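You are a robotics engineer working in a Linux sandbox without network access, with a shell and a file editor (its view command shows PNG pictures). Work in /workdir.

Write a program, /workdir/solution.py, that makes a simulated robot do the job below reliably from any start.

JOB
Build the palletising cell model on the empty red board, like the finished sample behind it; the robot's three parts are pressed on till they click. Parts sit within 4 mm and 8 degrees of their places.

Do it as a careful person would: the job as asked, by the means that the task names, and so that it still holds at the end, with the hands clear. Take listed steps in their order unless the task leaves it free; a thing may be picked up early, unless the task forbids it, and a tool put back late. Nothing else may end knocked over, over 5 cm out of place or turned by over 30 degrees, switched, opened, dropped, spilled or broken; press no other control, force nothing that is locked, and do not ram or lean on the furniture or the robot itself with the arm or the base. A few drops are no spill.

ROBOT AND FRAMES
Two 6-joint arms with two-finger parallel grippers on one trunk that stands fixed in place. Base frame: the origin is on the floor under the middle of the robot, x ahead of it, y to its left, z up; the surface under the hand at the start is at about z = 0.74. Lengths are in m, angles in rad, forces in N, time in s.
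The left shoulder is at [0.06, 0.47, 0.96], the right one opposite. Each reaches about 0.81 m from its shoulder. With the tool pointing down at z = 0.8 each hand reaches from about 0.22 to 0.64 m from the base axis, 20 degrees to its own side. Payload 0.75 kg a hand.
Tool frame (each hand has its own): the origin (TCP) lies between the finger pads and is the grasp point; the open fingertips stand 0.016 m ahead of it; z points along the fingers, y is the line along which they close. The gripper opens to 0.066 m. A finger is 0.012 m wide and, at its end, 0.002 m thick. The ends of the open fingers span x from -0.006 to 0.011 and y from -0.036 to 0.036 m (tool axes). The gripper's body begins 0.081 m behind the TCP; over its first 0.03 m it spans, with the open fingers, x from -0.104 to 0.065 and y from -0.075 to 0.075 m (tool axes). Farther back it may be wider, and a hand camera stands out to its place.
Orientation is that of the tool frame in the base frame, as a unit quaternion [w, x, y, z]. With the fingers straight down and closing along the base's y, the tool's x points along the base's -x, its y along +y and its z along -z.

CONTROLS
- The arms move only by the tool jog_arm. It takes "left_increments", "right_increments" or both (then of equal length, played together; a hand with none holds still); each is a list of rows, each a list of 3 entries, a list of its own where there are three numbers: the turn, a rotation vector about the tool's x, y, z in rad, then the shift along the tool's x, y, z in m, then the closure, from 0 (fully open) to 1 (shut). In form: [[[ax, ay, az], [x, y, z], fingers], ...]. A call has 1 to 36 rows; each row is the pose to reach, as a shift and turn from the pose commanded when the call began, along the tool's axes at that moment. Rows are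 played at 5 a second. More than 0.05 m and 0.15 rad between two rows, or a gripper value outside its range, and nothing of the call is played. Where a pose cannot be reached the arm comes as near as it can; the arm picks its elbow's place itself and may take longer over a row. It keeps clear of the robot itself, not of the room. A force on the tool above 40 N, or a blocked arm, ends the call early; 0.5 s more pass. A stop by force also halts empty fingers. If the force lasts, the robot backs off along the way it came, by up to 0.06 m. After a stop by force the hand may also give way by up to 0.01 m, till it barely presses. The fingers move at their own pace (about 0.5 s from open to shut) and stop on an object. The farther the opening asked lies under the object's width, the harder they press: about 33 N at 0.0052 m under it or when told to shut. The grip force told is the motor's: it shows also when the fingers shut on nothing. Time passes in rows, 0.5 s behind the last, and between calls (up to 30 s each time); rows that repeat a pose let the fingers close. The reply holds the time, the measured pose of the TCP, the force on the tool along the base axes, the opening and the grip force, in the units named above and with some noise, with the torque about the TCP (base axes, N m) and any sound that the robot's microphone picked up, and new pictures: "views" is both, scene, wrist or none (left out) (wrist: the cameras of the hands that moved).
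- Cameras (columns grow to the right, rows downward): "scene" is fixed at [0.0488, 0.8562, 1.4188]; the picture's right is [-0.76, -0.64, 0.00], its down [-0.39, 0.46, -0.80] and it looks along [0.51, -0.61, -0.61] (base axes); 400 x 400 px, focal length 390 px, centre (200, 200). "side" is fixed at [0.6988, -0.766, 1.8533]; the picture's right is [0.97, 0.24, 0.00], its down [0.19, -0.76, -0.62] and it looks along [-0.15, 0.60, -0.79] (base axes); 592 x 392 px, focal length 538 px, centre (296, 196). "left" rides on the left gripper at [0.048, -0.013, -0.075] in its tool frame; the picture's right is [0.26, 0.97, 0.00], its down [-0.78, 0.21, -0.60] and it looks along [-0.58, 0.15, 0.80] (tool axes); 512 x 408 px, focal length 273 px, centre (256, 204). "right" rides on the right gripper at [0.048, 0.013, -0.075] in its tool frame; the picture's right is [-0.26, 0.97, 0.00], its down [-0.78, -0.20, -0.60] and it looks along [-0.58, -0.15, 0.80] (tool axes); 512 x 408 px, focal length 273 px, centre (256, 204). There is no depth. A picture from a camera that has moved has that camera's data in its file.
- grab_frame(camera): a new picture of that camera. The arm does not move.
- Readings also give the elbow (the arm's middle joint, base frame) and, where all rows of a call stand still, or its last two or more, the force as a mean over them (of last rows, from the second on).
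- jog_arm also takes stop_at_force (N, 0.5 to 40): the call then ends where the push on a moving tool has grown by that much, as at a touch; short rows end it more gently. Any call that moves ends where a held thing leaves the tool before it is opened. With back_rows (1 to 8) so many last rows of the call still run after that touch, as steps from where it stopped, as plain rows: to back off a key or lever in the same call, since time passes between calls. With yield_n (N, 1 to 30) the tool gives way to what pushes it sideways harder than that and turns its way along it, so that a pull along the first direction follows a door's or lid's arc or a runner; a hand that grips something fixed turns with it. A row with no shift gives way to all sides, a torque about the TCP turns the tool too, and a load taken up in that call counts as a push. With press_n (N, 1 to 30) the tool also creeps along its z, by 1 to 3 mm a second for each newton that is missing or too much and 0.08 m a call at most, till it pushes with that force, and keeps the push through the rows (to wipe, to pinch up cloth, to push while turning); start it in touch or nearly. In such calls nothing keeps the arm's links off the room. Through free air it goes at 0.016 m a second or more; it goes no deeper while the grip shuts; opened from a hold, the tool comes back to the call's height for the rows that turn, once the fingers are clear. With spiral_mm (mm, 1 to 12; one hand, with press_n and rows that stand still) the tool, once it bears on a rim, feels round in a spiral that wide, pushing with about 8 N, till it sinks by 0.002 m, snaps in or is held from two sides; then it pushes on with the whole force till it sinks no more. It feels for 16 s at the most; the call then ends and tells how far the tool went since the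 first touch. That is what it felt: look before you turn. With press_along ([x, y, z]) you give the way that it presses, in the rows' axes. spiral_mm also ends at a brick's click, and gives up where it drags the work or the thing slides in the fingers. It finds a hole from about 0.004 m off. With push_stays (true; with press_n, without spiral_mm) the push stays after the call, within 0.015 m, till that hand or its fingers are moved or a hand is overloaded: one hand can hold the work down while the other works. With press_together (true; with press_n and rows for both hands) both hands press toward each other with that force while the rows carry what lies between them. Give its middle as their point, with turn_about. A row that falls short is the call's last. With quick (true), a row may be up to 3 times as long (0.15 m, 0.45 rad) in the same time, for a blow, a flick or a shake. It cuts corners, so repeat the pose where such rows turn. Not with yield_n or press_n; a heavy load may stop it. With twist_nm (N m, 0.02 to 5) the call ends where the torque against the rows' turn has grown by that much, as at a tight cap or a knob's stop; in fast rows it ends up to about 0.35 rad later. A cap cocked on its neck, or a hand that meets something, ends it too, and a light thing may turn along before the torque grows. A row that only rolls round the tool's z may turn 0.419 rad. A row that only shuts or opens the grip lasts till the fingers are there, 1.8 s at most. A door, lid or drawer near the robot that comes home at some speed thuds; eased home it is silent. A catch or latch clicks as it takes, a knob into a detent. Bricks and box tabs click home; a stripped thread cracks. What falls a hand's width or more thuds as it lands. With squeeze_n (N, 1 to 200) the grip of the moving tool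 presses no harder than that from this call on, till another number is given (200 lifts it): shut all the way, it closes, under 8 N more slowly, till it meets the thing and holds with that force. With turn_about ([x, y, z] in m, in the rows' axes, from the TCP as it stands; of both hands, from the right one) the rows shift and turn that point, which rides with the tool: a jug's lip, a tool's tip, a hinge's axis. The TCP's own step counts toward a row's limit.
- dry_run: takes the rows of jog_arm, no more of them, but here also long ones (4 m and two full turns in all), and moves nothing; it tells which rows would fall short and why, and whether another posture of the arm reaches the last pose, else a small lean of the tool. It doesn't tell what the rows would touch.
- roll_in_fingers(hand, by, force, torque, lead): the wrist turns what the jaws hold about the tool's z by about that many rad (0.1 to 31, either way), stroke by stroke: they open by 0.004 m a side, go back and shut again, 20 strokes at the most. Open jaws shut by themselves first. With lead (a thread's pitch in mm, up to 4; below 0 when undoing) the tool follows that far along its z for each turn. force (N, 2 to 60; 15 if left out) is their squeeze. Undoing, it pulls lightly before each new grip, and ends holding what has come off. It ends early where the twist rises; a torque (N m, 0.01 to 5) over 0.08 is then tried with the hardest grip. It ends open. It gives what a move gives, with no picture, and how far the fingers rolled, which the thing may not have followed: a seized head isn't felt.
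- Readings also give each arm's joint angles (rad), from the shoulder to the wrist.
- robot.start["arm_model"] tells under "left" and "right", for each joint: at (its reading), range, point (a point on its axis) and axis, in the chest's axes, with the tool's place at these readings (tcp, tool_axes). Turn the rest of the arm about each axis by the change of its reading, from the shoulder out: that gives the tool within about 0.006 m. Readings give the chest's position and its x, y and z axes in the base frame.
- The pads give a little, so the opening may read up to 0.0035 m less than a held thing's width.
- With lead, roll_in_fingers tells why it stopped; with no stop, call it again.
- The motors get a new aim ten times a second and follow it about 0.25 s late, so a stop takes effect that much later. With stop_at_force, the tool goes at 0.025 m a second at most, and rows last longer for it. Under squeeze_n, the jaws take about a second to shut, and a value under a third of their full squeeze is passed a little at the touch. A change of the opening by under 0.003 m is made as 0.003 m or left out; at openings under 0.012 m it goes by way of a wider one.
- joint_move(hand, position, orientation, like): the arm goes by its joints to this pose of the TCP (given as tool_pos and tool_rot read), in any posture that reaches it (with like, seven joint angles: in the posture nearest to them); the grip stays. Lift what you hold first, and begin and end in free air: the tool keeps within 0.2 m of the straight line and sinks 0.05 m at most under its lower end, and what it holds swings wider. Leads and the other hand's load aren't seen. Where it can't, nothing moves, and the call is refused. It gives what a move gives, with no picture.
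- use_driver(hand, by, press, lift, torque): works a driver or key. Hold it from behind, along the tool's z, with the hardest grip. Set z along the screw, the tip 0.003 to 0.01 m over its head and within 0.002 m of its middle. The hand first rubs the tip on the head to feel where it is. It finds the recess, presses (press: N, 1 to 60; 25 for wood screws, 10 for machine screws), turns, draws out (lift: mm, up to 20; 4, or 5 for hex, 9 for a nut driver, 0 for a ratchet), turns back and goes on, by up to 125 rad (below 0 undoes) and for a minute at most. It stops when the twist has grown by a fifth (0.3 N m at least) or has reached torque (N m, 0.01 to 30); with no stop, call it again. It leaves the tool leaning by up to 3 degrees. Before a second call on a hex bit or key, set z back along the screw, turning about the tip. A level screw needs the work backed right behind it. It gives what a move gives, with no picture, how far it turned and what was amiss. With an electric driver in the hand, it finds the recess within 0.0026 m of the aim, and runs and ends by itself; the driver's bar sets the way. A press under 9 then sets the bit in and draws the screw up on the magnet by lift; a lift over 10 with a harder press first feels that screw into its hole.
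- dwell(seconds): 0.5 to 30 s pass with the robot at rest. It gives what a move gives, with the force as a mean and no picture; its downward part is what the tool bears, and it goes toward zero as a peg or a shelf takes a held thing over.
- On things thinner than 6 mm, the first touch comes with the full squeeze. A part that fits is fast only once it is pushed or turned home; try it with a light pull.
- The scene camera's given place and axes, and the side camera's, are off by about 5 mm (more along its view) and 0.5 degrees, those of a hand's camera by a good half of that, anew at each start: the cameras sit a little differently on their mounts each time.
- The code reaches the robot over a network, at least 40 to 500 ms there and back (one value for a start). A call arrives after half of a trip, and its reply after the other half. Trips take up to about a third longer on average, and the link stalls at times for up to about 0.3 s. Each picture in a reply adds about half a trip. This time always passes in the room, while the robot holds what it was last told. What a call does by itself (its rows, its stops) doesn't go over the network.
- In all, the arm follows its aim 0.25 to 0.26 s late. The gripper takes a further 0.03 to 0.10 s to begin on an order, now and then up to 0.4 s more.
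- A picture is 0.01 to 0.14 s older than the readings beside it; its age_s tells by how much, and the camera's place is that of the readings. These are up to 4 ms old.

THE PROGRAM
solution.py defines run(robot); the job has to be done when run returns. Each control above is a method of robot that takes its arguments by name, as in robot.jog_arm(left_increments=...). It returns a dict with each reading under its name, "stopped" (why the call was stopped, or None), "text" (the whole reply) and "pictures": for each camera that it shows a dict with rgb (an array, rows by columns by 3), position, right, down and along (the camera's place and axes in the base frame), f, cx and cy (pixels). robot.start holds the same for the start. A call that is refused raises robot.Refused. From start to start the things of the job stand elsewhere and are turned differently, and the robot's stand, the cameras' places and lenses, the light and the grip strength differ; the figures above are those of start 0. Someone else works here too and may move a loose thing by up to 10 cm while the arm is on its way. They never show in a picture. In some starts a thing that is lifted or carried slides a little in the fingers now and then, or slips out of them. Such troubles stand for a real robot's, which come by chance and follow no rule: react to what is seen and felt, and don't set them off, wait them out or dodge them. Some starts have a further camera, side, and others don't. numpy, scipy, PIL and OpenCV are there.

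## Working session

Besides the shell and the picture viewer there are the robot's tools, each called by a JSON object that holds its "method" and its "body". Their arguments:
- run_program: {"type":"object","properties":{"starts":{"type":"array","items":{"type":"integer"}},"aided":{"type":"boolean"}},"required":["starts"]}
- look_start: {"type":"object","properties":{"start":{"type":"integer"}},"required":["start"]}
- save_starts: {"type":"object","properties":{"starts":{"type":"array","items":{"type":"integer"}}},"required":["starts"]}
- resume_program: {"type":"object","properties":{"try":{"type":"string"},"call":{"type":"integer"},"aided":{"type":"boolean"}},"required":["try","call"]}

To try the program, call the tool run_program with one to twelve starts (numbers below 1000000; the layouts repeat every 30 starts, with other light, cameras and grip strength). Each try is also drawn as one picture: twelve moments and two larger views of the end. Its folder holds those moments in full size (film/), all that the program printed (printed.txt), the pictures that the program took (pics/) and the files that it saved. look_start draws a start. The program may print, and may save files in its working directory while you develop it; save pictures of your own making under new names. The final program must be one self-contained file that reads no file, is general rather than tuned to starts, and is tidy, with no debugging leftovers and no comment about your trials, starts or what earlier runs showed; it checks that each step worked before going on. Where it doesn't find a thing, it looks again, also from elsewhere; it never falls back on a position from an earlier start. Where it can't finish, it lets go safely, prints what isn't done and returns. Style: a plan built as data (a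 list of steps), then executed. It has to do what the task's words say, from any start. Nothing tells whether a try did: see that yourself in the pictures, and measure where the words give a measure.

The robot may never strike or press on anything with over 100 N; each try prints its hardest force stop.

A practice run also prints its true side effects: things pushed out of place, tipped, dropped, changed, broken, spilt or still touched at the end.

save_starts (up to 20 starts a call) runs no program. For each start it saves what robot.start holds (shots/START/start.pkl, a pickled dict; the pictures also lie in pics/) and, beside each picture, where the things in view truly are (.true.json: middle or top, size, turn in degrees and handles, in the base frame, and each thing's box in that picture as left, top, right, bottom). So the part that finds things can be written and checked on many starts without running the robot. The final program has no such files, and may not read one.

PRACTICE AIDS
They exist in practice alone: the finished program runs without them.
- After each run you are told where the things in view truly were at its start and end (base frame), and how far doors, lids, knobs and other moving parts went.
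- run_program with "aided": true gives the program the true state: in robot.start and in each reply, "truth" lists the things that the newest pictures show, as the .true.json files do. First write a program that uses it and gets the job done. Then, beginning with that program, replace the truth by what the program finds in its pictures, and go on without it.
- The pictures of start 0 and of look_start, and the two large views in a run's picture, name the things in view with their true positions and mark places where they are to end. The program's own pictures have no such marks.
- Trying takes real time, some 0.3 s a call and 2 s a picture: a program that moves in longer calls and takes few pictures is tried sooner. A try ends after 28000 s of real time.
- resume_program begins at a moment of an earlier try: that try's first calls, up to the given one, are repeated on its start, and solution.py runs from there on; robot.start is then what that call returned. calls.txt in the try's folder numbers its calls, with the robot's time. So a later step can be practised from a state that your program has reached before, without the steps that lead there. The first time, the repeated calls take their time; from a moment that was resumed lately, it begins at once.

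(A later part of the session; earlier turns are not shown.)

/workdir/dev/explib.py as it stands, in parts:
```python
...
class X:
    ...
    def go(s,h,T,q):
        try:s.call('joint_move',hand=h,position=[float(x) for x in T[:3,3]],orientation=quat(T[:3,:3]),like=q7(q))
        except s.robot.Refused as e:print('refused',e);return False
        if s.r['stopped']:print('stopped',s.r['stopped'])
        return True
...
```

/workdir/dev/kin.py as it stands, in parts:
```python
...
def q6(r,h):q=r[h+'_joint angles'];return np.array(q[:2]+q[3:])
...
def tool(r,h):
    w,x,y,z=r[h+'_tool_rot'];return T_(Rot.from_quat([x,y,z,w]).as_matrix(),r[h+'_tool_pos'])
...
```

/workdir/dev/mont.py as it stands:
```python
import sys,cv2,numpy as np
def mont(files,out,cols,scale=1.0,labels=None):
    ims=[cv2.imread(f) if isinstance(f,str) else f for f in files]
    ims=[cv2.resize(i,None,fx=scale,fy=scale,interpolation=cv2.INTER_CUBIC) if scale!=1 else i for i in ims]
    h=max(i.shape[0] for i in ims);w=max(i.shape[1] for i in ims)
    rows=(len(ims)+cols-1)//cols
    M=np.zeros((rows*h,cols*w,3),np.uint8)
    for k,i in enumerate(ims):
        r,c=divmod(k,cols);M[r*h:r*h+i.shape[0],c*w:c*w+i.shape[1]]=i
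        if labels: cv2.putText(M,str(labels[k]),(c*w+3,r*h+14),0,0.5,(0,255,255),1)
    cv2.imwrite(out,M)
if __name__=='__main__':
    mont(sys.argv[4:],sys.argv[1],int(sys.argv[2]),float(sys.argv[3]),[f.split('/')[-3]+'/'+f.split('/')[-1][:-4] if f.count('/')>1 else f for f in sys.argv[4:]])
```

View /workdir/view/a.png

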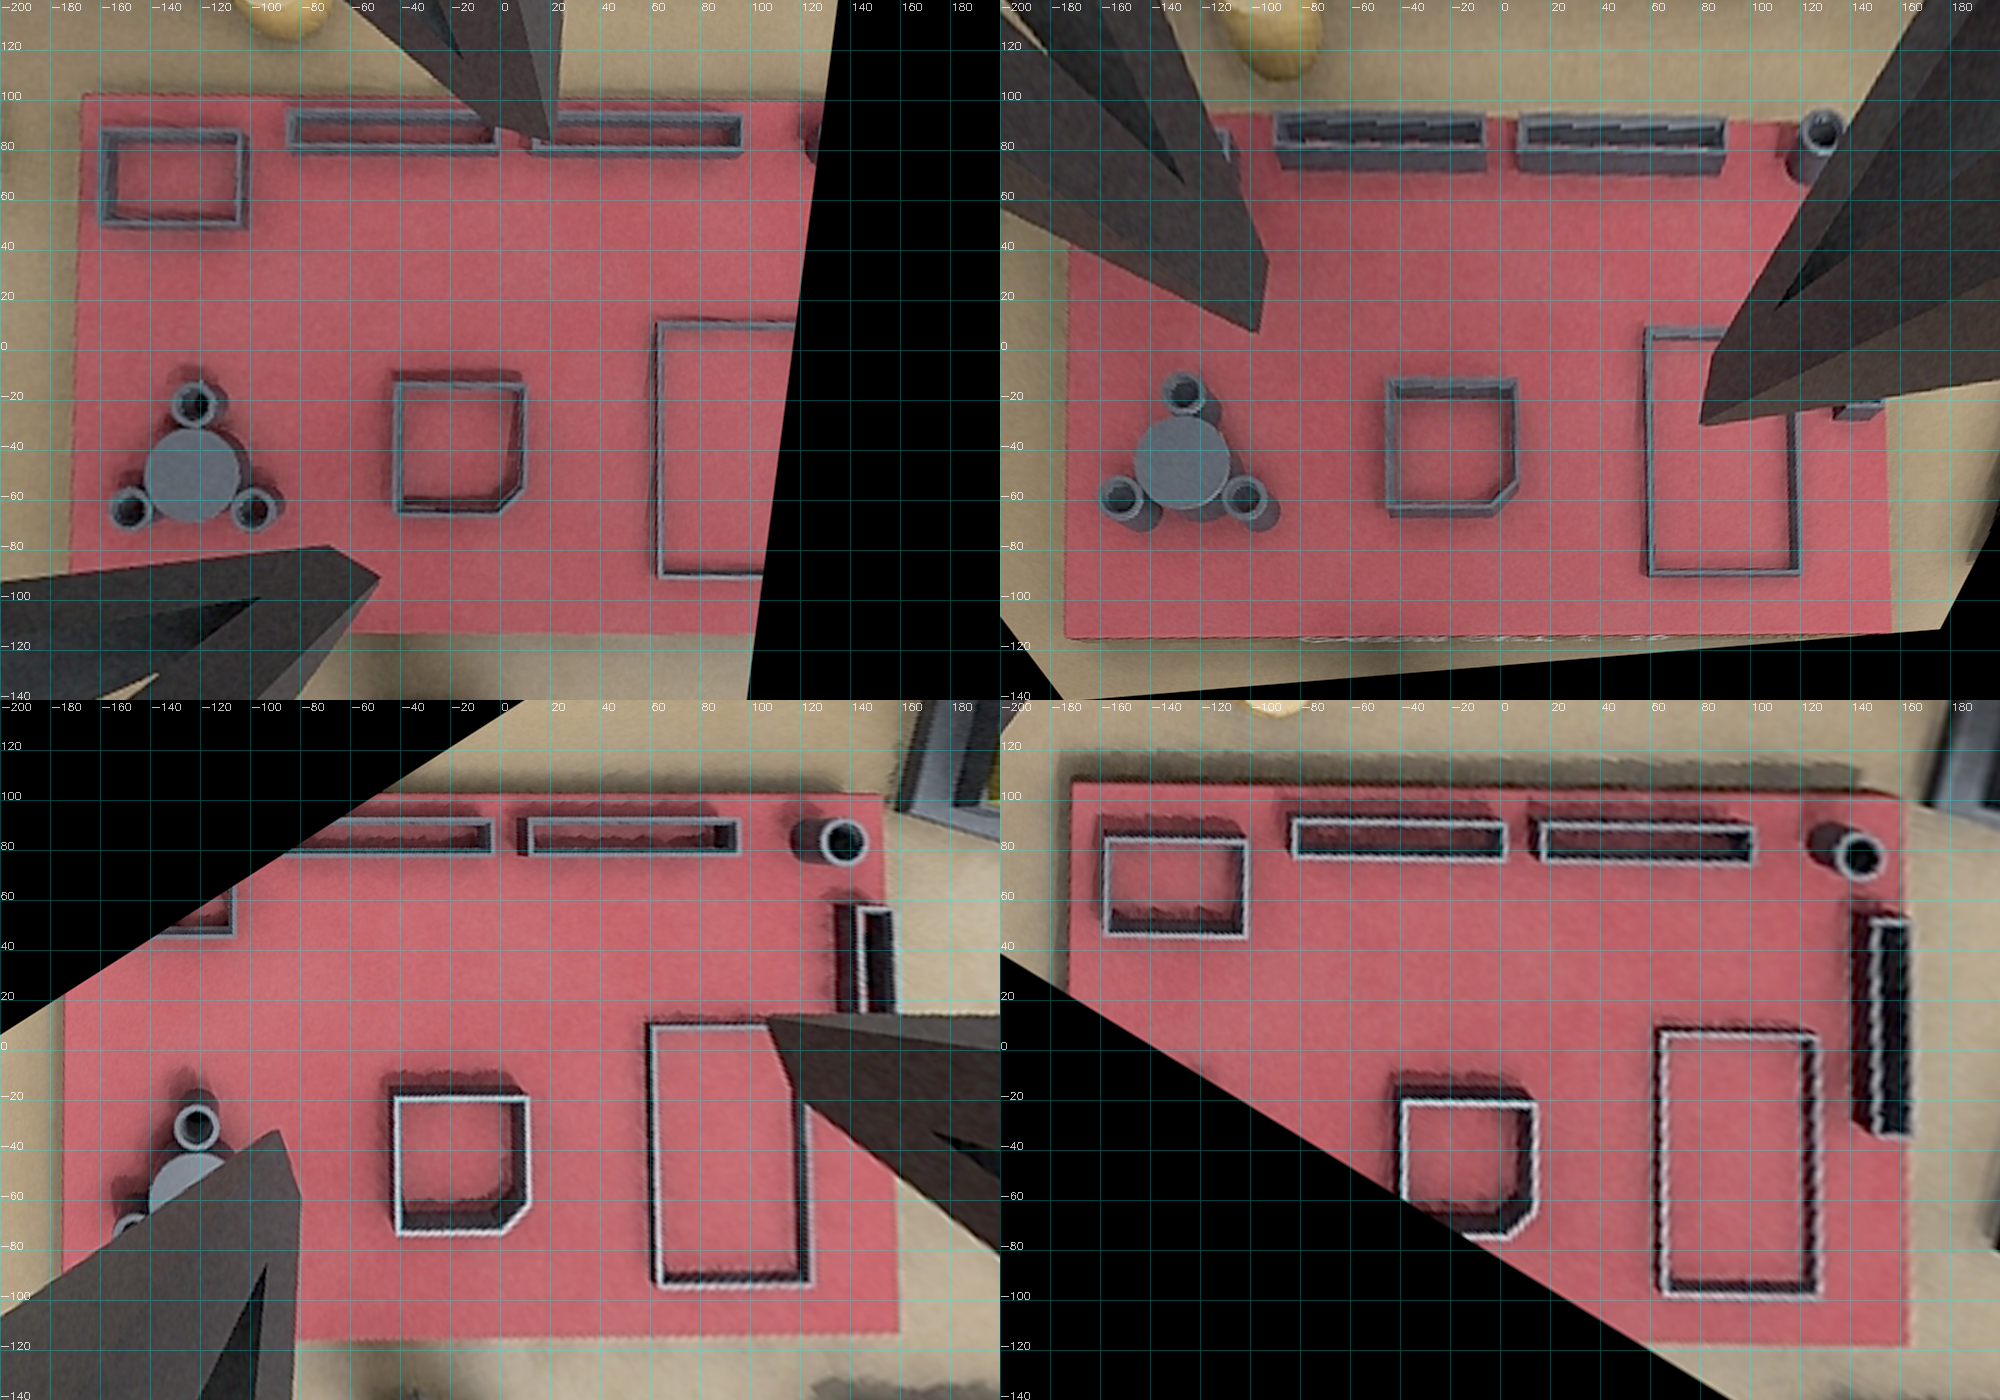

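```bash
cd /workdir; mkdir -p src; cat > src/a_geom.py <<'E'
import itertools
import math
from collections import namedtuple

import cv2
import numpy as np
from scipy.spatial import ConvexHull, cKDTree
from scipy.spatial.transform import Rotation

MM = 0.001
DEG = math.pi / 180
X, Y, Z = np.eye(3)


# ---------------------------------------------------------------- poses

def rot(vector):
    return cv2.Rodrigues(np.asarray(vector, float))[0]


def rot_y(a):
    c, s = math.cos(a), math.sin(a)
    return np.array([[c, 0, s], [0, 1, 0], [-s, 0, c]])


def rot_z(a):
    c, s = math.cos(a), math.sin(a)
    return np.array([[c, -s, 0], [s, c, 0], [0, 0, 1]])


def rotvec(R):
    return Rotation.from_matrix(R).as_rotvec()


def pose(R=np.eye(3), p=(0, 0, 0)):
    T = np.eye(4)
    T[:3, :3], T[:3, 3] = R, p
    return T


def inv(T):
    return pose(T[:3, :3].T, -T[:3, :3].T @ T[:3, 3])


def apply(T, points):
    return points @ T[:3, :3].T + T[:3, 3]


def shifted(T, offset):
    return pose(T[:3, :3], T[:3, 3] + offset)


def nudged(T, twist):
    """T turned about its own origin by twist[:3] and shifted by twist[3:], in base axes."""
    return pose(rot(twist[:3]) @ T[:3, :3], T[:3, 3] + twist[3:])


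def twist_between(A, B):
    return np.r_[rotvec(B[:3, :3] @ A[:3, :3].T), B[:3, 3] - A[:3, 3]]


def blend(A, B, t):
    return nudged(A, t * twist_between(A, B))


def unit(v):
    return v / (np.linalg.norm(v, axis=-1, keepdims=True) + 1e-12)


def norm(v):
    return float(np.linalg.norm(v))


def skew(v):
    return np.array([[0, -v[2], v[1]], [v[2], 0, -v[0]], [-v[1], v[0], 0]])


def turn_onto(a, b):
    """The smallest rotation that takes the direction a to b."""
    axis = np.cross(a, b)
    if norm(axis) < 1e-9:
        return np.eye(3) if a @ b > 0 else rot(math.pi * unit(np.cross(a, [0.6, 0.48, 0.64])))
    return rot(unit(axis) * math.atan2(norm(axis), a @ b))


def wrap(a):
    return (a + math.pi) % (2 * math.pi) - math.pi


# ---------------------------------------------------------------- shapes

PAINTS = {
    "unknown": (0, 0, 0), "table": (150, 122, 84), "red": (160, 60, 68), "slate": (72, 76, 86),
    "black": (32, 32, 35), "cream": (180, 180, 158), "grey": (150, 150, 142),
    "cheese": (190, 145, 70), "yellow": (180, 145, 30), "white": (175, 175, 180),
    "green": (35, 125, 60), "amber": (190, 130, 25), "steel": (115, 118, 128), "finger": (0, 0, 0),
}
PAINT = {name: i for i, name in enumerate(PAINTS)}
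PAINT_RGB = np.array(list(PAINTS.values()), float)


def ring(r, n=24):
    a = np.arange(n) * 2 * math.pi / n
    return r * np.c_[np.cos(a), np.sin(a)]


def oblong(x, y, key=0.0):
    """A rectangle's corners, anticlockwise; key cuts the corner at +x, -y."""
    x, y = x / 2, y / 2
    cut = [(x - key, -y), (x, key - y)] if key else [(x, -y)]
    return np.array([(x, y), (-x, y), (-x, -y)] + cut)


def grown(outline, by):
    along = unit(np.roll(outline, -1, 0) - outline)
    out = np.c_[along[:, 1], -along[:, 0]]
    before = np.roll(out, 1, 0)
    return outline + by * (out + before) / (1 + (out * before).sum(1, keepdims=True))


def loft(*levels):
    return np.vstack([np.c_[outline, np.full(len(outline), z)] for outline, z in levels])


def prism(outline, z0, z1):
    return loft((outline, z0), (outline, z1))


def across(outline, half):
    """A prism along y whose outline is given in x and z."""
    return prism(np.asarray(outline, float), -half, half)[:, [0, 2, 1]]


def box(x0, x1, y0, y1, z0, z1):
    return np.array(list(itertools.product((x0, x1), (y0, y1), (z0, z1))), float)


def walls(inner, thick, z0, z1, lead, drop):
    """The wall round a hole, as convex pieces; its mouth at z1 has a lead-in."""
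    outer = grown(inner, thick)
    levels = [(inner, z0), (outer, z0), (outer, z1), (grown(inner, lead), z1),
              (inner, z1 - math.copysign(drop, z1 - z0))]
    return [loft(*[(o[[i - 1, i]], z) for o, z in levels]) for i in range(len(inner))]


def painted(paint, pieces, at=(0, 0)):
    return [(paint, p + [at[0], at[1], 0]) for p in pieces]


class Shape:
    """A union of convex pieces, each given as a paint and corners in mm."""

    def __init__(self, pieces):
        self.paint = np.array([PAINT[paint] for paint, _ in pieces])
        self.pieces = [corners * MM for _, corners in pieces]
        self.corners = np.vstack(self.pieces)
        planes, edges, first = [], [], 0
        for k, corners in enumerate(self.pieces):
            hull = ConvexHull(corners)
            faces = hull.equations
            alike = np.abs(faces[:, None] - faces[None]).max(2) < 1e-6
            planes.append(faces[np.unique(alike.argmax(1))])
            for f, others in enumerate(hull.neighbors):
                for corner, g in enumerate(others):
                    if g > f and not alike[f, g]:
                        ends = np.delete(hull.simplices[f], corner) + first
                        edges.append([*ends, k, *faces[f, :3], *faces[g, :3]])
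            first += len(corners)
        self.planes = planes
        edges = np.array(edges)
        self.ends, self.edge_piece = edges[:, :2].astype(int), edges[:, 2].astype(int)
        self.sides = edges[:, 3:].reshape(-1, 2, 3)
        self.sharp = (self.sides[:, 0] * self.sides[:, 1]).sum(1) < math.cos(35 * DEG)
        self.low = np.array([c.min(0) for c in self.pieces])
        self.high = np.array([c.max(0) for c in self.pieces])
        self.middle = (self.corners.min(0) + self.corners.max(0)) / 2
        self.radius = np.linalg.norm(self.corners - self.middle, axis=1).max()
        self._skin = None

    def cast(self, origin, rays):
        """Where rays from origin first meet the shape: depth, paint and surface normal."""
        depth, paint, normal = np.full(len(rays), np.inf), np.zeros(len(rays), int), np.zeros_like(rays)
        to = (self.low + self.high) / 2 - origin
        reach = (to ** 2).sum(1) - ((self.high - self.low) ** 2).sum(1) / 4
        towards = unit(rays) @ to.T
        near = (reach < 0) | (towards > np.sqrt(np.maximum(reach, 0)))
        for k in np.flatnonzero(near.any(0)):
            i, planes = np.flatnonzero(near[:, k]), self.planes[k]
            rate = rays[i] @ planes[:, :3].T + 1e-15
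            t = -(planes[:, :3] @ origin + planes[:, 3]) / rate
            entering = np.where(rate < 0, t, -np.inf)
            enter = entering.max(1)
            hit = (enter > 0) & (enter < np.where(rate > 0, t, np.inf).min(1)) & (enter < depth[i])
            i = i[hit]
            depth[i], paint[i], normal[i] = enter[hit], self.paint[k], planes[entering[hit].argmax(1), :3]
        return depth, paint, normal

    def distance(self, points, limit):
        """A lower bound of each point's distance from the shape (negative inside), up to limit."""
        out = np.full(len(points), limit)
        close = np.flatnonzero(((points - self.middle) ** 2).sum(1) < (self.radius + limit) ** 2)
        points = points[close]
        for planes, low, high in zip(self.planes, self.low, self.high):
            apart = np.maximum(low - points, points - high).max(1)
            near = apart < limit
            if near.any():
                i = close[near]
                d = (points[near] @ planes[:, :3].T + planes[:, 3]).max(1)
                out[i] = np.minimum(out[i], np.maximum(d, apart[near]))
        return out
E
cat > src/b_vision.py <<'E'


# ---------------------------------------------------------------- seeing edges

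TABLE_Z = 0.74
Outline = namedtuple("Outline", "points normals contrast weight where")
Match = namedtuple("Match", "pose share count info")


class Picture:
    """One picture, with the camera's pose as it is believed to be."""

    def __init__(self, data):
        self.rgb = np.asarray(data["rgb"], np.float32)
        axes = np.array([data["right"], data["down"], data["along"]], float).T
        self.camera = pose(Rotation.from_matrix(axes).as_matrix(), data["position"])
        self.f = data["f"]
        self.centre = np.array([data["cx"], data["cy"]]) - 0.5
        self.size = np.array(self.rgb.shape[1::-1])

    def project(self, points):
        p = apply(inv(self.camera), points)
        return p[..., :2] / np.maximum(p[..., 2:], 1e-3) * self.f + self.centre, p[..., 2]

    def rays(self, pixels):
        return np.c_[(pixels - self.centre) / self.f, np.ones(len(pixels))] @ self.camera[:3, :3].T

    def on_level(self, pixels, z):
        rays = self.rays(pixels)
        return self.camera[:3, 3] + rays * ((z - self.camera[2, 3]) / np.minimum(rays[:, 2:], -1e-3))

    def inside(self, pixels, margin=3):
        return ((pixels >= margin) & (pixels <= self.size - 1 - margin)).all(-1)

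    def sample(self, pixels, image=None):
        pixels = pixels.astype(np.float32)
        return cv2.remap(self.rgb if image is None else image, pixels[..., 0], pixels[..., 1],
                         cv2.INTER_LINEAR, borderMode=cv2.BORDER_REPLICATE)

    def cast(self, pixels, scene):
        """What a scene of (shape, pose) shows at these pixels: depth, paint, normal, index."""
        rays, eye = self.rays(pixels), self.camera[:3, 3]
        depth = (TABLE_Z - eye[2]) / np.minimum(rays[:, 2], -1e-3)
        paint = np.where(depth < 0.7, PAINT["table"], PAINT["unknown"])
        normal, index = np.tile(Z, (len(rays), 1)), np.full(len(rays), -1)
        for k, (shape, T) in enumerate(scene):
            d, p, n = shape.cast(apply(inv(T), eye), rays @ T[:3, :3])
            hit = (d < depth) | (np.isfinite(d) & (index < 0))
            depth[hit], paint[hit], normal[hit], index[hit] = d[hit], p[hit], n[hit] @ T[:3, :3].T, k
        return depth, paint, normal, index


def outline(picture, shape, T, others, step=3.0):
    """Points on the shape's edges that show in the picture, and the change of colour due there."""
    eye = apply(inv(T), picture.camera[:3, 3])
    a, b = shape.corners[shape.ends[:, 0]], shape.corners[shape.ends[:, 1]]
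    facing = (shape.sides * (eye - a)[:, None]).sum(2) > 0
    (pa, za), (pb, zb) = picture.project(apply(T, a)), picture.project(apply(T, b))
    length = np.minimum(np.linalg.norm(pb - pa, axis=1), 900)
    used = ((facing[:, 0] != facing[:, 1]) | (shape.sharp & facing[:, 0])) & (np.maximum(za, zb) > 0.02)
    counts = np.where(used & (length > 0.7), np.maximum(1, np.round(length / step)), 0).astype(int)
    edge = np.repeat(np.arange(len(a)), counts)
    t = (np.arange(len(edge)) - np.repeat(np.cumsum(counts) - counts, counts) + 0.5) / counts[edge]
    points = a[edge] + t[:, None] * (b - a)[edge]
    pixels, depth = picture.project(apply(T, points))
    along = unit(picture.project(apply(T, points + 1e-3 * (b - a)[edge]))[0] - pixels)
    keep = np.flatnonzero(picture.inside(pixels) & (depth > 0.02))
    normals = np.c_[along[:, 1], -along[:, 0]]
    scene = [(shape, T)] + list(others)

    def both_sides(offset):
        sides = pixels[keep] + offset * np.array([-1, 1])[:, None, None] * normals[keep]
        return [v.reshape(2, len(keep), *v.shape[1:]) for v in picture.cast(sides.reshape(-1, 2), scene)]

    d, paint, n, index = both_sides(0.03)
    gap = np.abs(d - depth[keep])
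    apart = (paint[0] != paint[1]) | ((n[0] * n[1]).sum(1) < math.cos(35 * DEG)) | (gap.max(0) > 6 * MM)
    real = apart & (gap.min(0) < 1.5 * MM) & (d.min(0) > depth[keep] - 1.5 * MM) & (index == 0).any(0)
    keep, paint = keep[real], paint[:, real]
    _, wide, _, index = both_sides(1.5)
    known = (wide != PAINT["unknown"]).all(0) & (wide != PAINT["finger"]).all(0)
    contrast = (PAINT_RGB[wide[1]] - PAINT_RGB[wide[0]]) * known[:, None]
    weight = np.where(paint[0] == paint[1], 0.35, 1.0) * np.where((wide == paint).all(0), 1.0, 0.3)
    weight *= np.minimum(1, length[edge[keep]] / counts[edge[keep]] / step)
    if PAINT["finger"] not in shape.paint:
        weight[(wide == PAINT["finger"]).any(0)] = 0
    ok = weight > 0
    keep = keep[ok]
    return Outline(points[keep], normals[keep], contrast[ok], weight[ok], (edge[keep], t[keep]))


HUE_FIRST = np.eye(3) - 0.55 / 3


def edge_peaks(picture, pixels, normals, contrast, reach, most=4):
    """The best steps of colour across each outline point: their offsets and merits (0 to 1)."""
    t = np.arange(-reach - 1.5, reach + 1.51, 0.5)
    line = pixels[:, None] + t[None, :, None] * normals[:, None]
    side = np.c_[-normals[:, 1], normals[:, 0]][:, None]
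    profile = sum(picture.sample(line + s * side) for s in (-1, 0, 1)) / 3
    step = (profile[:, 4:] + profile[:, 3:-1] - profile[:, 1:-3] - profile[:, :-4]) / 2 @ HUE_FIRST
    level = profile[:, 2:-2].mean(2)
    size = np.linalg.norm(step, axis=2)
    due = unit(contrast @ HUE_FIRST)
    agree = (step * due[:, None]).sum(2) / (size + 1e-6)
    gate = np.where(np.abs(contrast).sum(1, keepdims=True) > 60, np.clip(1.6 * agree, 0.03, 1), 0.7)
    merit = gate * size ** 2 / (size ** 2 + (3 + 0.06 * level) ** 2) * np.sqrt(size / (size.max(1, keepdims=True) + 1e-6))
    left, mid, right = size[:, :-2], size[:, 1:-1], size[:, 2:]
    merit = np.where((mid > left) & (mid >= right) & (mid > 2.5), merit[:, 1:-1], 0)
    offset = t[3:-3] + 0.25 * np.clip((right - left) / np.maximum(2 * mid - left - right, 1e-6), -1, 1)
    best = np.argsort(-merit, axis=1)[:, :most]
    return np.take_along_axis(offset, best, 1), np.take_along_axis(merit, best, 1)


def edge_slopes(picture, T, points, normals):
    """How far each point moves along its normal (pixels) for a twist of T."""
    world = apply(T, points)
    p = apply(inv(picture.camera), world)
    pull = np.c_[normals, -(normals * p[:, :2]).sum(1) / p[:, 2]] * (picture.f / p[:, 2:]) @ picture.camera[:3, :3].T
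    return np.c_[np.cross(world - T[:3, 3], pull), pull]


def soft_choice(offsets, merits, at, sigma):
    """The offset each point is drawn to and how surely, with steps farther than sigma fading."""
    miss = offsets - at[:, None]
    w = merits * np.exp(-0.5 * (miss / sigma) ** 2)
    total = w.sum(1)
    return (w * miss).sum(1) / (total + 1e-9), total / (total + 0.15)


def fit(picture, shape, T, cov, others, reach=12, start=None):
    """The pose at which the shape's edges lie on the picture's, given a prior pose and covariance."""
    prior, stiffness = T, np.linalg.inv(cov)
    T = T if start is None else start
    stages = [r for r in (24, 12, 6) if r <= reach] + [3, 2]
    for r in stages:
        line = outline(picture, shape, T, others, 3.0 if r <= 3 else 5.0)
        if len(line.points) < 8:
            return Match(T, 0.0, 0, np.zeros((6, 6)))
        origin = picture.project(apply(T, line.points))[0]
        offsets, merits = edge_peaks(picture, origin, line.normals, line.contrast, r + 1)
        trust = line.weight / max(1.0, math.sqrt(line.weight.sum() / 12))
        for sigma in np.geomspace(r / 2, r / 4, 6):
            at = ((picture.project(apply(T, line.points))[0] - origin) * line.normals).sum(1)
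            miss, sure = soft_choice(offsets, merits, at, sigma)
            J = edge_slopes(picture, T, line.points, line.normals)
            w = trust * sure / (0.6 * sigma) ** 2
            info = J.T @ (w[:, None] * J)
            T = nudged(T, np.linalg.solve(info + stiffness, J.T @ (w * miss) - stiffness @ twist_between(prior, T)))
    found = (merits * np.exp(-0.5 * ((offsets - at[:, None]) / 0.8) ** 2)).max(1)
    return Match(T, float(found @ line.weight / line.weight.sum()), float(line.weight.sum()), info)


def spread(turn, shift, axes=np.eye(3), pivot=(0, 0, 0)):
    """The covariance of a twist, from spreads about and along axes at a pivot (seen from the origin)."""
    A = np.block([[axes, np.zeros((3, 3))], [skew(pivot) @ axes, axes]])
    return A @ np.diag(np.r_[np.ones(3) * turn, np.ones(3) * shift] ** 2) @ A.T
E
cat > dev/core.py <<'E'
import glob,pickle,sys,time
for f in sorted(glob.glob('/workdir/src/[a-y]_*.py')):
    exec(compile(open(f).read(),f,'exec'),globals())
np.set_printoptions(precision=2,suppress=True,linewidth=220)
def pics(run):
    L=pickle.load(open(f'/workdir/runs/{run}/log.pkl','rb'));out=[]
    for n,k,r in L:
        if n=='grab_frame':
            h=k['camera'];p=Picture(r['pictures'][h]);p.h=h;p.tag=r.get('tag');p.state=r.get('state');p.read=p.camera.copy();p.truth=r.get('truth');p.cmd=r.get('cmd');out.append(p)
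    return out
def draw(p,items,others=(),scale=2,crop=None,gamma=0.7,step=2.0):
    im=(255*(p.rgb[...,::-1]/255.)**gamma).astype(np.uint8)
    im=cv2.resize(im,None,fx=scale,fy=scale,interpolation=cv2.INTER_CUBIC);allpx=[]
    for k,(sh,T) in enumerate(items):
        L=outline(p,sh,T,[x for j,x in enumerate(items) if j!=k]+list(others),step)
        if not len(L.points):continue
        px=(p.project(apply(T,L.points))[0]+.5)*scale-.5;allpx.append(px)
        for q,w in zip(px,L.weight):cv2.circle(im,(int(round(q[0]*8)),int(round(q[1]*8))),7,(0,255,0) if w>.5 else (255,255,0),-1,cv2.LINE_AA,3)
    if crop and allpx:
        a=np.vstack(allpx);c=((a.min(0)+a.max(0))/2).astype(int);r=crop*scale//2
        im=cv2.copyMakeBorder(im,r,r,r,r,0)[c[1]:c[1]+2*r,c[0]:c[0]+2*r].copy()
    return im
sys.path.insert(0,'/workdir/dev')
from mont import mont
E
cat > dev/ba.py <<'E'
from core import *
def bundle(build,par,fixed,views,rounds=(3,3,2,2),prior=2.0,cov=None,verbose=True,fitf=False):
    """views: list of dict(p,T,others). build(par)->pieces. Per-view pose free (weak prior)."""
    names=[k for k in par if k not in fixed];p0=dict(par)
    for r in rounds:
        sh=Shape(build(par));n=len(names)+3*fitf
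        D=[(np.vstack([c for _,c in build({**par,k:par[k]+.01})])*MM-sh.corners)/.01 for k in names]
        H=np.eye(n)/prior**2;g=np.zeros(n);g[:len(names)]=[(p0[k]-par[k])/prior**2 for k in names];tot=0;cnt=0;ss=0
        for v in views:
            p=v['p'];C=v.get('cov',spread(2*DEG,5*MM))
            m=fit(p,sh,v.get('prior',v['T']),C,v['others'],reach=6 if r>=3 else 3,start=v['T']);v['T']=T=m.pose;v['share']=m.share
            L=outline(p,sh,T,v['others'],2.0)
            if len(L.points)<10:continue
            px=p.project(apply(T,L.points))[0]
            o,me=edge_peaks(p,px,L.normals,L.contrast,r+2);miss,sure=soft_choice(o,me,np.zeros(len(o)),r/2.5)
            J=edge_slopes(p,T,L.points,L.normals);e,t=L.where
            A=[((d[sh.ends[e,0]]*(1-t[:,None])+d[sh.ends[e,1]]*t[:,None])@T[:3,:3].T*J[:,3:]).sum(1) for d in D]
            if fitf:A+=[((px-p.centre)*L.normals).sum(1)/p.f,L.normals[:,0],L.normals[:,1]]
            A=np.array(A).T;w=L.weight*sure
            Hp=J.T@(w[:,None]*J)+np.linalg.inv(C);B=A.T@(w[:,None]*J)
            H+=A.T@(w[:,None]*A)-B@np.linalg.solve(Hp,B.T);g+=A.T@(w*miss)-B@np.linalg.solve(Hp,J.T@(w*miss))
            ss+=w@miss**2;cnt+=w.sum()
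        d=np.linalg.solve(H,g);sd=np.sqrt(np.diag(np.linalg.inv(H)))
        for k,x in zip(names,d):par[k]+=x
        if fitf:
            for v in views:v['p'].f+=d[-3];v['p'].centre=v['p'].centre+d[-2:]
        if verbose:print('rms',round((ss/cnt)**.5,3),'share',np.round(np.mean([v['share'] for v in views]),3),(views[0]['p'].f,views[0]['p'].centre) if fitf else '')
    print(', '.join(f'{k}={par[k]:.2f}'+(f'(±{s:.1f})' if s>.15 else '') for k,s in zip(names,sd)))
    return par
E
cat > dev/fit_board.py <<'E'
from ba import *
def board(P):
    g=type('g',(),P);z=g.z
    out=painted('black',[box(-g.L/2,g.L/2,-g.W/2,g.W/2,0,z-.2)])+painted('red',[box(-g.L/2,g.L/2,-g.W/2,g.W/2,z-.2,z)])
    out+=painted('slate',[prism(ring(g.dr,32),z,z+g.dh)],(g.mx,g.my))
    for a in(90,210,330):out+=painted('slate',walls(ring(g.si,16),g.so-g.si,z,z+g.sh,g.sl,g.sd),(g.mx+g.mr*math.cos(a*DEG),g.my+g.mr*math.sin(a*DEG)))
    out+=painted('slate',walls(ring(g.ki,16),g.ko-g.ki,z,z+g.kh,g.sl,g.sd),(g.kx,g.ky))
    out+=painted('slate',walls(oblong(g.bi,g.bi,g.bk),g.bt,z,z+g.bh,g.bl,g.bd),(g.bx,g.by))
    out+=painted('slate',walls(oblong(g.pa,g.pb),g.pt,z,z+g.ph,g.pl,g.pd),(g.px,g.py))
    out+=painted('slate',walls(oblong(g.ca,g.cb),g.ct,z,z+g.ch,g.cl,g.cd),(g.cx,g.cy))
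    for at,o in(((g.f1,g.fy),(g.fa,g.fb)),((g.f2,g.fy),(g.fa,g.fb)),((g.f3x,g.f3y),(g.fb,g.fa))):out+=painted('slate',walls(oblong(*o),g.ft,z,z+g.fh,g.fl,g.fd),at)
    return out
if __name__=='__main__':
    P=dict(L=340,W=220,z=12,dr=19,dh=16,mx=-120,my=-45,mr=28.5,si=5.7,so=9,sh=16,sl=1,sd=2,ki=6,ko=9.5,kh=14,kx=148,ky=90,bi=48,bk=9,bt=3.5,bh=8,bl=1.3,bd=2,bx=-10,by=-35,pa=58,pb=98,pt=3,ph=5,pl=1,pd=2,px=100,py=-35,ca=52,cb=34,ct=3.5,ch=8,cl=1.3,cd=2,cx=-128,cy=75,f1=-38,f2=62,fy=94,f3x=156,f3y=18,fa=80,fb=10,ft=3.5,fh=10,fl=1,fd=2)
    S=pics('005_start0');B=pose(rot_z(-92*DEG),[0.518,0.193,0.74]);sh=Shape(board(P))
    # finger mask from the per-pixel maximum over all pictures
    mx=np.percentile([p.rgb.max(2) for p in S],90,axis=0);mask=cv2.dilate((mx<75).astype(np.uint8),np.ones((7,7)));cv2.imwrite('/workdir/view/m.png',mask*255)
    ins=Picture.inside
    def inside(s,px,margin=3):
        ok=ins(s,px,margin);q=np.clip(px,0,s.size-1).astype(int);return ok&(mask[q[:,1],q[:,0]]==0)
    Picture.inside=inside
    V=[]
    for p in S[:26]:
        t=time.time();m=fit(p,sh,B,spread(2*DEG,5*MM,pivot=p.camera[:3,3]-B[:3,3]),[],24);print(round(m.share,2),int(m.count),round(time.time()-t,2),end='; ')
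        V.append(dict(p=p,T=m.pose,others=[]))
    P=bundle(board,P,['L','W'],V,(8,8,6,4,3,3,2,2),prior=3)
    pickle.dump((P,[v['T'] for v in V]),open('/workdir/dev/board.pkl','wb'))
    sh=Shape(board(P));print([round(v['share'],2) for v in V])
    mont([draw(V[i]['p'],[(sh,V[i]['T'])]) for i in(1,6,13,24)],'/workdir/view/a.png',2)
E
cd dev; time python3 fit_board.py
```

```text
0.54 1045 0.12; 0.58 1250 0.14; 0.59 917 0.1; 0.55 1086 0.13; 0.48 1051 0.11; 0.5 1215 0.11; 0.39 1018 0.11; 0.44 1069 0.15; 0.53 1377 0.15; 0.36 1120 0.12; 0.5 1073 0.11; 0.53 1327 0.12; 0.51 795 0.07; 0.48 954 0.11; 0.56 1054 0.1; 0.34 1303 0.13; 0.45 796 0.09; 0.49 1232 0.12; 0.37 1421 0.12; 0.53 704 0.08; 0.42 984 0.1; 0.28 1059 0.09; 0.39 933 0.11; 0.6 790 0.08; 0.37 1230 0.11; 0.47 1025 0.1; rms 1.396 share 0.477 
rms 1.088 share 0.591 
rms 0.729 share 0.623 
rms 0.553 share 0.62 
rms 0.482 share 0.639 
rms 0.443 share 0.671 
rms 0.359 share 0.689 
rms 0.336 share 0.7 
z=11.45, dr=18.17, dh=14.51, mx=-115.25, my=-44.98, mr=27.36, si=7.15, so=8.53, sh=14.39, sl=-0.77, sd=2.00(±3.0), ki=6.70, ko=9.49, kh=13.44, kx=138.99, ky=90.65, bi=47.24, bk=9.41, bt=2.84, bh=10.18, bl=1.21, bd=1.95, bx=-11.83, by=-34.92, pa=57.13, pb=97.49, pt=2.92, ph=5.07, pl=1.30, pd=1.98, px=98.63, py=-34.98, ca=51.17, cb=33.19, ct=2.82, ch=10.26, cl=1.19, cd=1.81(±0.2), cx=-128.22, cy=72.63, f1=-39.89, f2=58.44, fy=92.75, f3x=154.81, f3y=22.31, fa=79.06, fb=9.76, ft=2.94, fh=10.08, fl=1.34, fd=2.49
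[0.71, 0.76, 0.74, 0.72, 0.63, 0.72, 0.65, 0.69, 0.68, 0.66, 0.65, 0.7, 0.71, 0.71, 0.74, 0.67, 0.69, 0.67, 0.68, 0.75, 0.68, 0.74, 0.67, 0.77, 0.66, 0.74]
real	0m26.199s
user	0m49.693s
sys	0m0.245s
```

View /workdir/view/a.png

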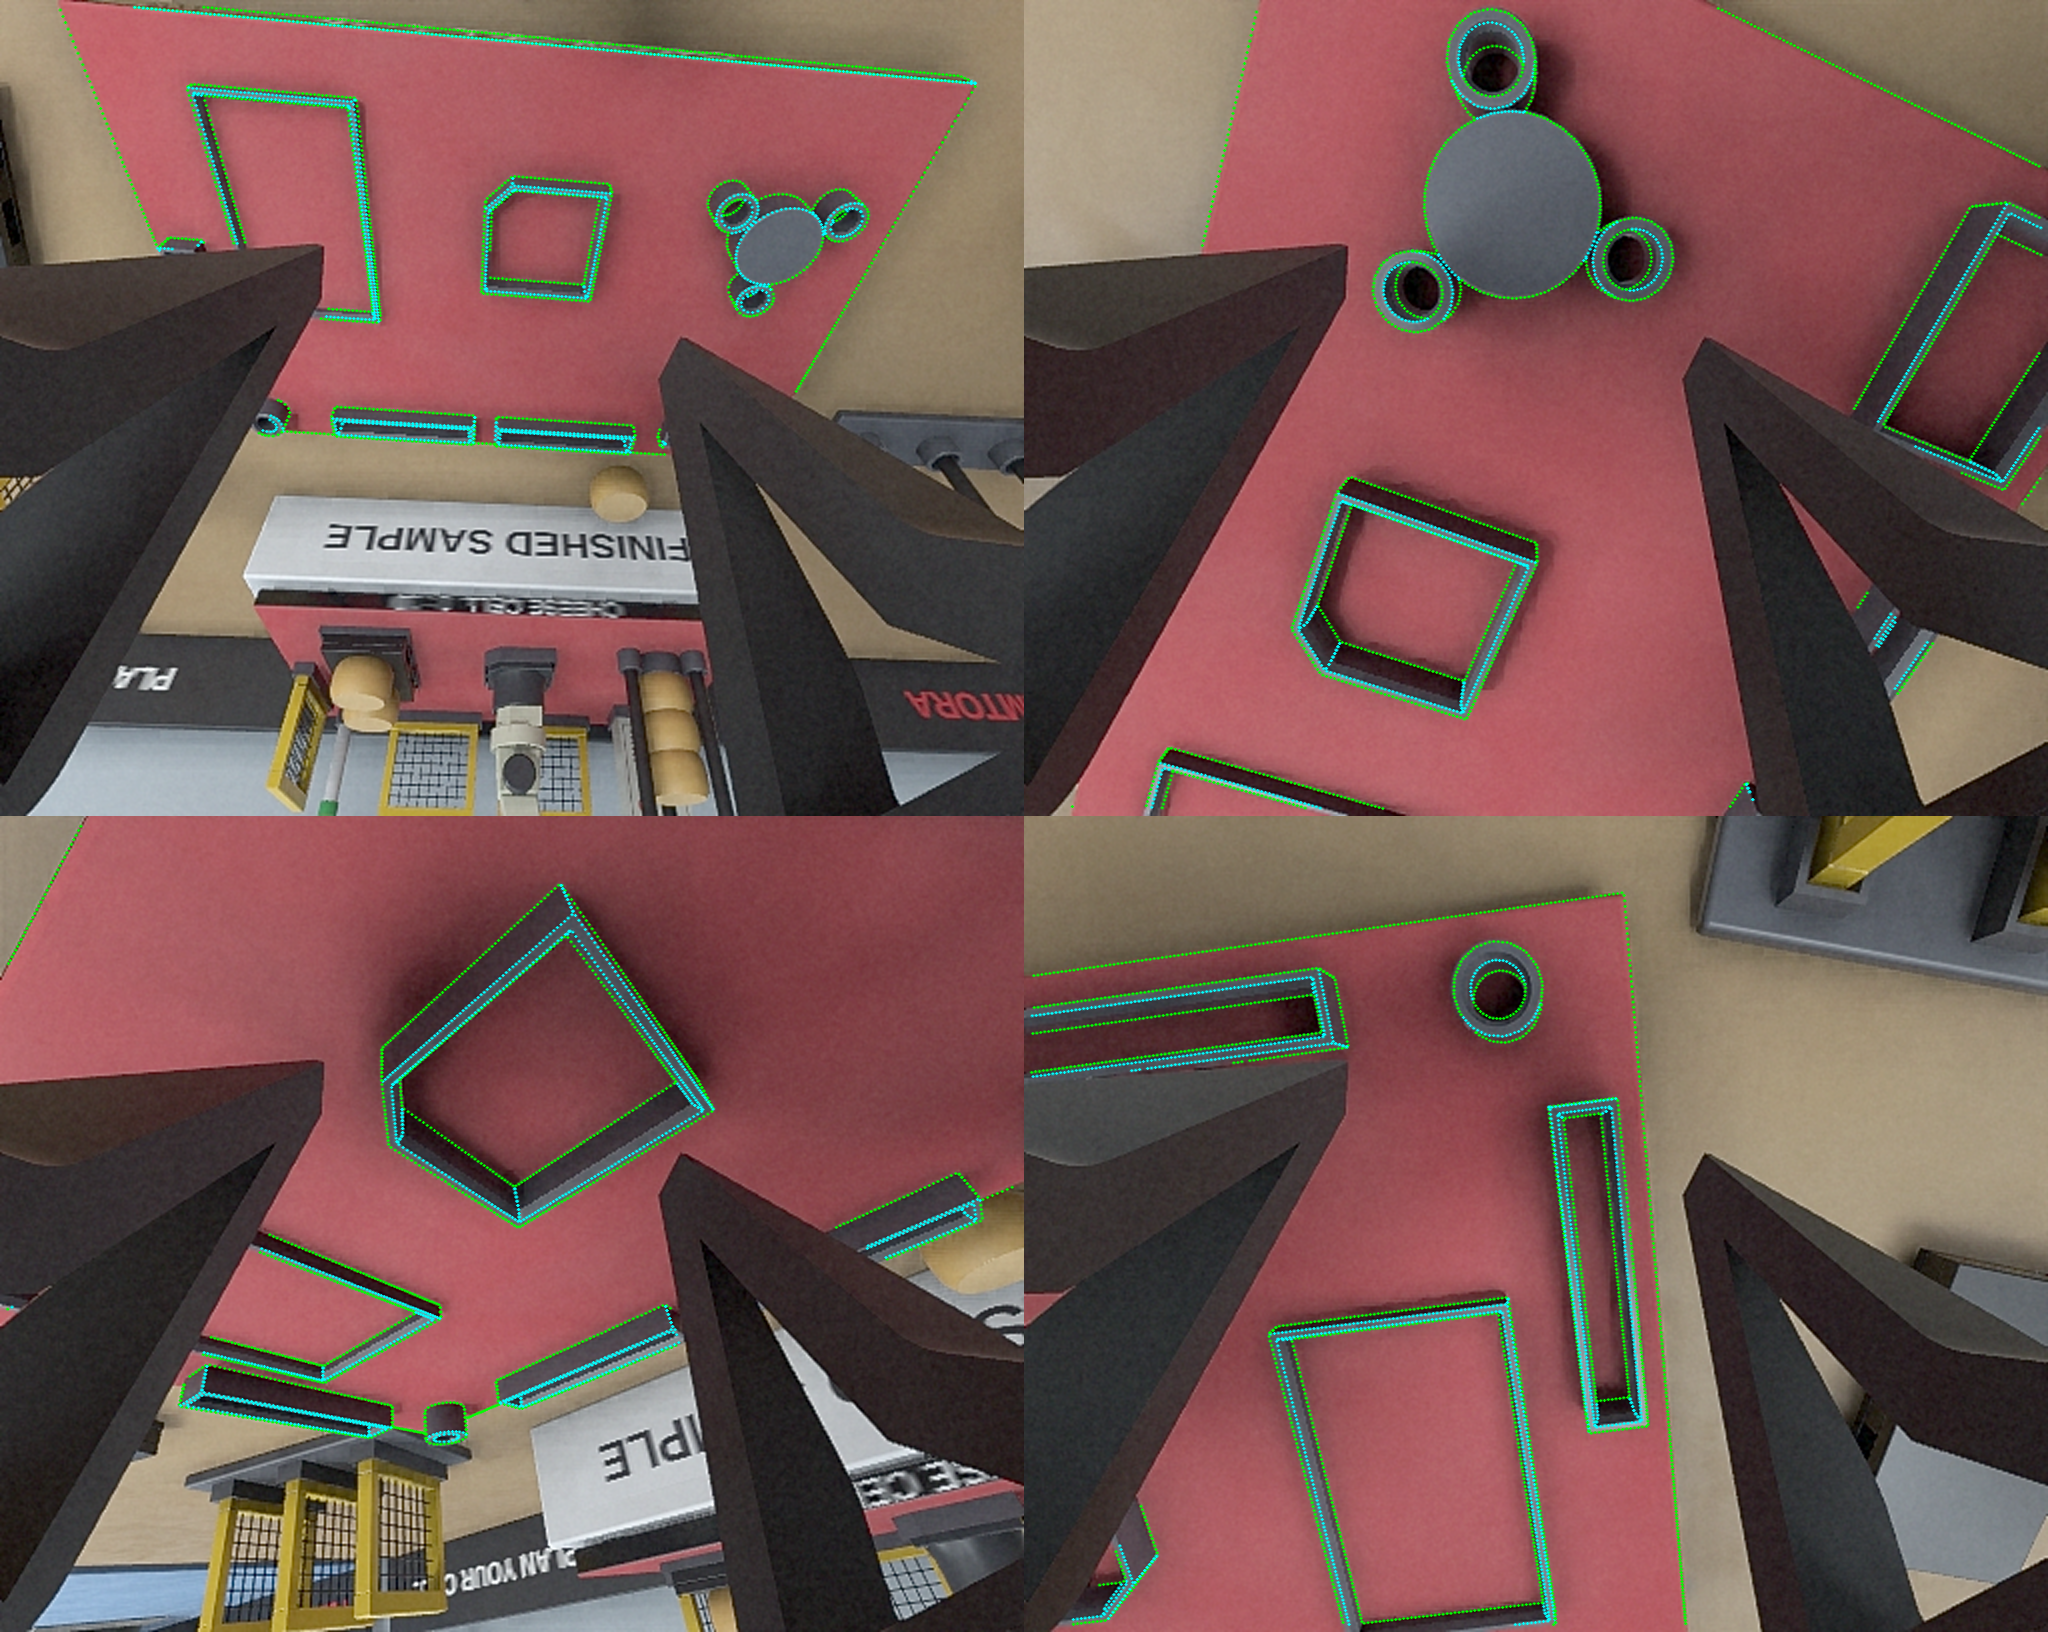

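```bash
cd /workdir/dev; export OMP_NUM_THREADS=1 OPENBLAS_NUM_THREADS=1; cat > fit_board2.py <<'E'
from fit_board import *
P,Ts=pickle.load(open('board.pkl','rb'));P.update(si=5.6,sl=1.2,ki=6.6,sd=2)
S=pics('005_start0');B=pose(rot_z(-92*DEG),[0.518,0.193,0.74])
mx=np.percentile([p.rgb.max(2) for p in S],90,axis=0);mask=cv2.dilate((mx<75).astype(np.uint8),np.ones((7,7)))
ins=Picture.inside
def inside(s,px,margin=3):
    ok=ins(s,px,margin);q=np.clip(px,0,s.size-1).astype(int);return ok&(mask[q[:,1],q[:,0]]==0)
Picture.inside=inside
V=[dict(p=p,T=T,others=[]) for p,T in zip(S,Ts)]
P=bundle(board,P,['L','W'],V,(2,2,2,2),prior=1,fitf=True)
pickle.dump((P,[v['T'] for v in V]),open('board2.pkl','wb'))
import kin
for v in V:
    p=v['p'];C=B@inv(v['T'])@p.camera;Tr=kin.tool(p.state,'left');Tt=C@inv(p.camera)@Tr
    d=twist_between(Tr,Tt)
    print(np.degrees(d[:3]),d[3:]*1000,'| tool axes',np.degrees(Tr[:3,:3].T@d[:3]),Tr[:3,:3].T@d[3:]*1000,kin.q6(p.state,'left'))
E
python3 fit_board2.py
```

```text
rms 0.331 share 0.702 (np.float64(271.56328136627167), array([255.47, 203.5 ]))
rms 0.321 share 0.705 (np.float64(271.32275172470423), array([255.46, 203.45]))
rms 0.32 share 0.705 (np.float64(271.24091279548134), array([255.46, 203.41]))
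rms 0.322 share 0.703 (np.float64(271.2180756202468), array([255.46, 203.39]))
z=11.50, dr=18.11, dh=14.58, mx=-115.18, my=-45.02, mr=27.29, si=5.41, so=8.50, sh=14.38, sl=1.04, sd=1.66, ki=6.42, ko=9.50, kh=13.82, kx=138.85, ky=90.60, bi=47.24, bk=9.40, bt=2.83, bh=10.15, bl=1.20, bd=1.91, bx=-11.84, by=-34.94, pa=57.12, pb=97.46, pt=2.92, ph=5.06, pl=1.30, pd=2.00, px=98.60, py=-35.01, ca=51.19, cb=33.22, ct=2.81, ch=10.26, cl=1.18, cd=1.77(±0.2), cx=-128.24, cy=72.56, f1=-39.94, f2=58.41, fy=92.73, f3x=154.82, f3y=22.26, fa=79.10, fb=9.76, ft=2.94, fh=10.08, fl=1.33, fd=2.66
[-0.54 -1.75  0.35] [-1.63 -1.81 -3.3 ] | tool axes [ 1.82 -0.22  0.35] [1.   1.08 3.83] [0.38 0.54 1.19 0.38 1.35 1.45]
[-1.36 -1.63 -0.56] [-1.32 -2.9  -2.61] | tool axes [ 1.03 -1.89  0.4 ] [ 0.92 -3.2   2.42] [ 0.67  0.36  1.55 -0.08  1.17  0.49]
[-0.75 -1.68 -0.25] [ 2.94 -2.79 -2.25] | tool axes [-1.81  0.05  0.41] [-0.95  3.54  2.84] [ 0.35  0.41  1.43  0.11  1.19 -1.72]
[-0.59 -1.94 -0.02] [ 1.47  0.44 -1.29] | tool axes [-1.27 -1.53  0.4 ] [0.09 1.41 1.42] [ 0.38  0.1   2.06  0.26  0.68 -0.82]
[-0.57 -1.55 -0.15] [ 1.97 -4.64 -3.07] | tool axes [-0.95  1.28  0.44] [0.91 4.48 3.74] [ 0.32  0.79  0.78  0.18  1.56 -2.54]
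[-1.53 -0.95 -1.1 ] [ 0.43 -6.44 -3.86] | tool axes [-2.   -0.53  0.43] [-5.79  4.6   1.36] [ 0.72  0.81  0.97 -0.38  1.49 -1.47]
[-1.26 -1.32 -0.85] [ 1.11 -2.91 -5.37] | tool axes [-1.44 -1.32  0.48] [-4.79  1.27  3.75] [ 0.51  0.81  1.24 -0.26  1.41 -0.88]
[-1.02 -1.71 -0.64] [ 0.71 -1.55 -1.33] | tool axes [-0.74 -1.9   0.44] [-1.38 -0.55  1.58] [ 0.4   0.41  2.02 -0.11  0.43 -0.5 ]
[ 0.12 -1.77  0.06] [ 2.77  0.16 -4.03] | tool axes [-1.63  0.53  0.46] [1.98 2.44 3.75] [ 0.19  0.54  1.73  0.39  0.88 -1.88]
[-1.14 -1.06 -1.17] [ 0.65 -7.17 -2.91] | tool axes [-1.78  0.64  0.5 ] [-2.87  7.1   1.26] [ 0.42  0.69  1.45 -0.46  0.85 -2.06]
[-0.53 -2.05 -0.4 ] [ 1.7  -0.63 -1.32] | tool axes [-1.33 -1.64  0.39] [-1.15  0.78  1.76] [ 0.27  0.64  1.62 -0.01  0.61 -0.71]
[ 0.12 -1.72  0.09] [ 3.55 -0.26 -3.34] | tool axes [-1.44  0.85  0.45] [2.21 2.54 3.53] [ 0.12  0.74  1.35  0.36  0.96 -2.12]
[-1.87 -0.23 -1.15] [-1.3  -8.27 -3.42] | tool axes [-2.13 -0.36  0.45] [-4.99  7.5   0.76] [ 0.73  0.74  1.42 -0.48  0.98 -1.77]
[-1.51 -1.41 -0.81] [-0.67 -3.74 -1.26] | tool axes [-0.22 -2.16  0.45] [-2.51 -2.87  1.24] [ 0.61  0.59  1.71 -0.2   0.6  -0.23]
[-0.47 -1.77 -0.01] [ 2.42 -1.92 -2.24] | tool axes [-1.73  0.33  0.51] [0.   2.47 2.9 ] [ 0.42  0.62  1.59  0.36  0.77 -1.86]
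[-1.21 -1.25 -0.98] [-0.91 -7.7  -1.79] | tool axes [-1.28  1.48  0.4 ] [-0.31  7.9   0.95] [ 0.5   0.75  1.35 -0.33  0.75 -2.58]
[-1.02 -2.01 -0.58] [ 0.98 -2.4  -1.34] | tool axes [-1.01 -2.05  0.4 ] [-2.21 -0.81  1.72] [ 0.44  0.75  1.37 -0.09  0.73 -0.49]
[-0.39 -1.92  0.09] [ 2.74 -1.56 -2.44] | tool axes [-1.85  0.48  0.47] [0.51 2.57 3.01] [ 0.28  0.85  1.13  0.32  1.01 -1.92]
[-1.47 -1.1  -1.05] [-1.73 -8.7  -1.79] | tool axes [-1.56  1.39  0.36] [-0.87  8.99  0.56] [ 0.64  0.93  0.99 -0.33  0.96 -2.49]
[-1.39 -1.66 -0.7 ] [ 0.15 -3.69 -1.21] | tool axes [-0.51 -2.18  0.39] [-2.9  -2.17  1.41] [ 0.58  0.92  1.09 -0.14  0.89 -0.33]
[-0.87 -1.87  0.07] [ 2.16 -3.06 -1.77] | tool axes [-2.01  0.04  0.44] [-1.19  2.83  2.78] [ 0.43  0.99  0.86  0.28  1.1  -1.72]
[-1.94 -0.44 -1.24] [-1.92 -8.77 -2.79] | tool axes [-2.29 -0.22  0.45] [-5.55  7.58 -0.04] [ 0.86  0.98  0.9  -0.41  1.26 -1.77]
[-1.81 -1.26 -0.93] [-1.81 -4.97 -1.32] | tool axes [ 0.07 -2.35  0.45] [-2.94 -4.49  0.99] [ 0.78  0.77  1.37 -0.23  0.78 -0.07]
[-1.12 -1.68 -0.04] [ 1.32 -3.79 -1.32] | tool axes [-1.95 -0.3   0.46] [-2.34  2.5   2.47] [ 0.6   0.77  1.32  0.28  0.84 -1.6 ]
[-1.27 -1.2  -0.86] [-3.03 -9.09 -1.05] | tool axes [-0.92  1.67  0.38] [0.59 9.61 0.24] [ 0.75  1.11  0.65 -0.26  1.08 -2.72]
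[-1.62 -1.55 -0.78] [-1.18 -4.78 -0.87] | tool axes [-0.28 -2.32  0.37] [-3.17 -3.79  0.79] [ 0.73  1.11  0.66 -0.16  1.12 -0.21]
```

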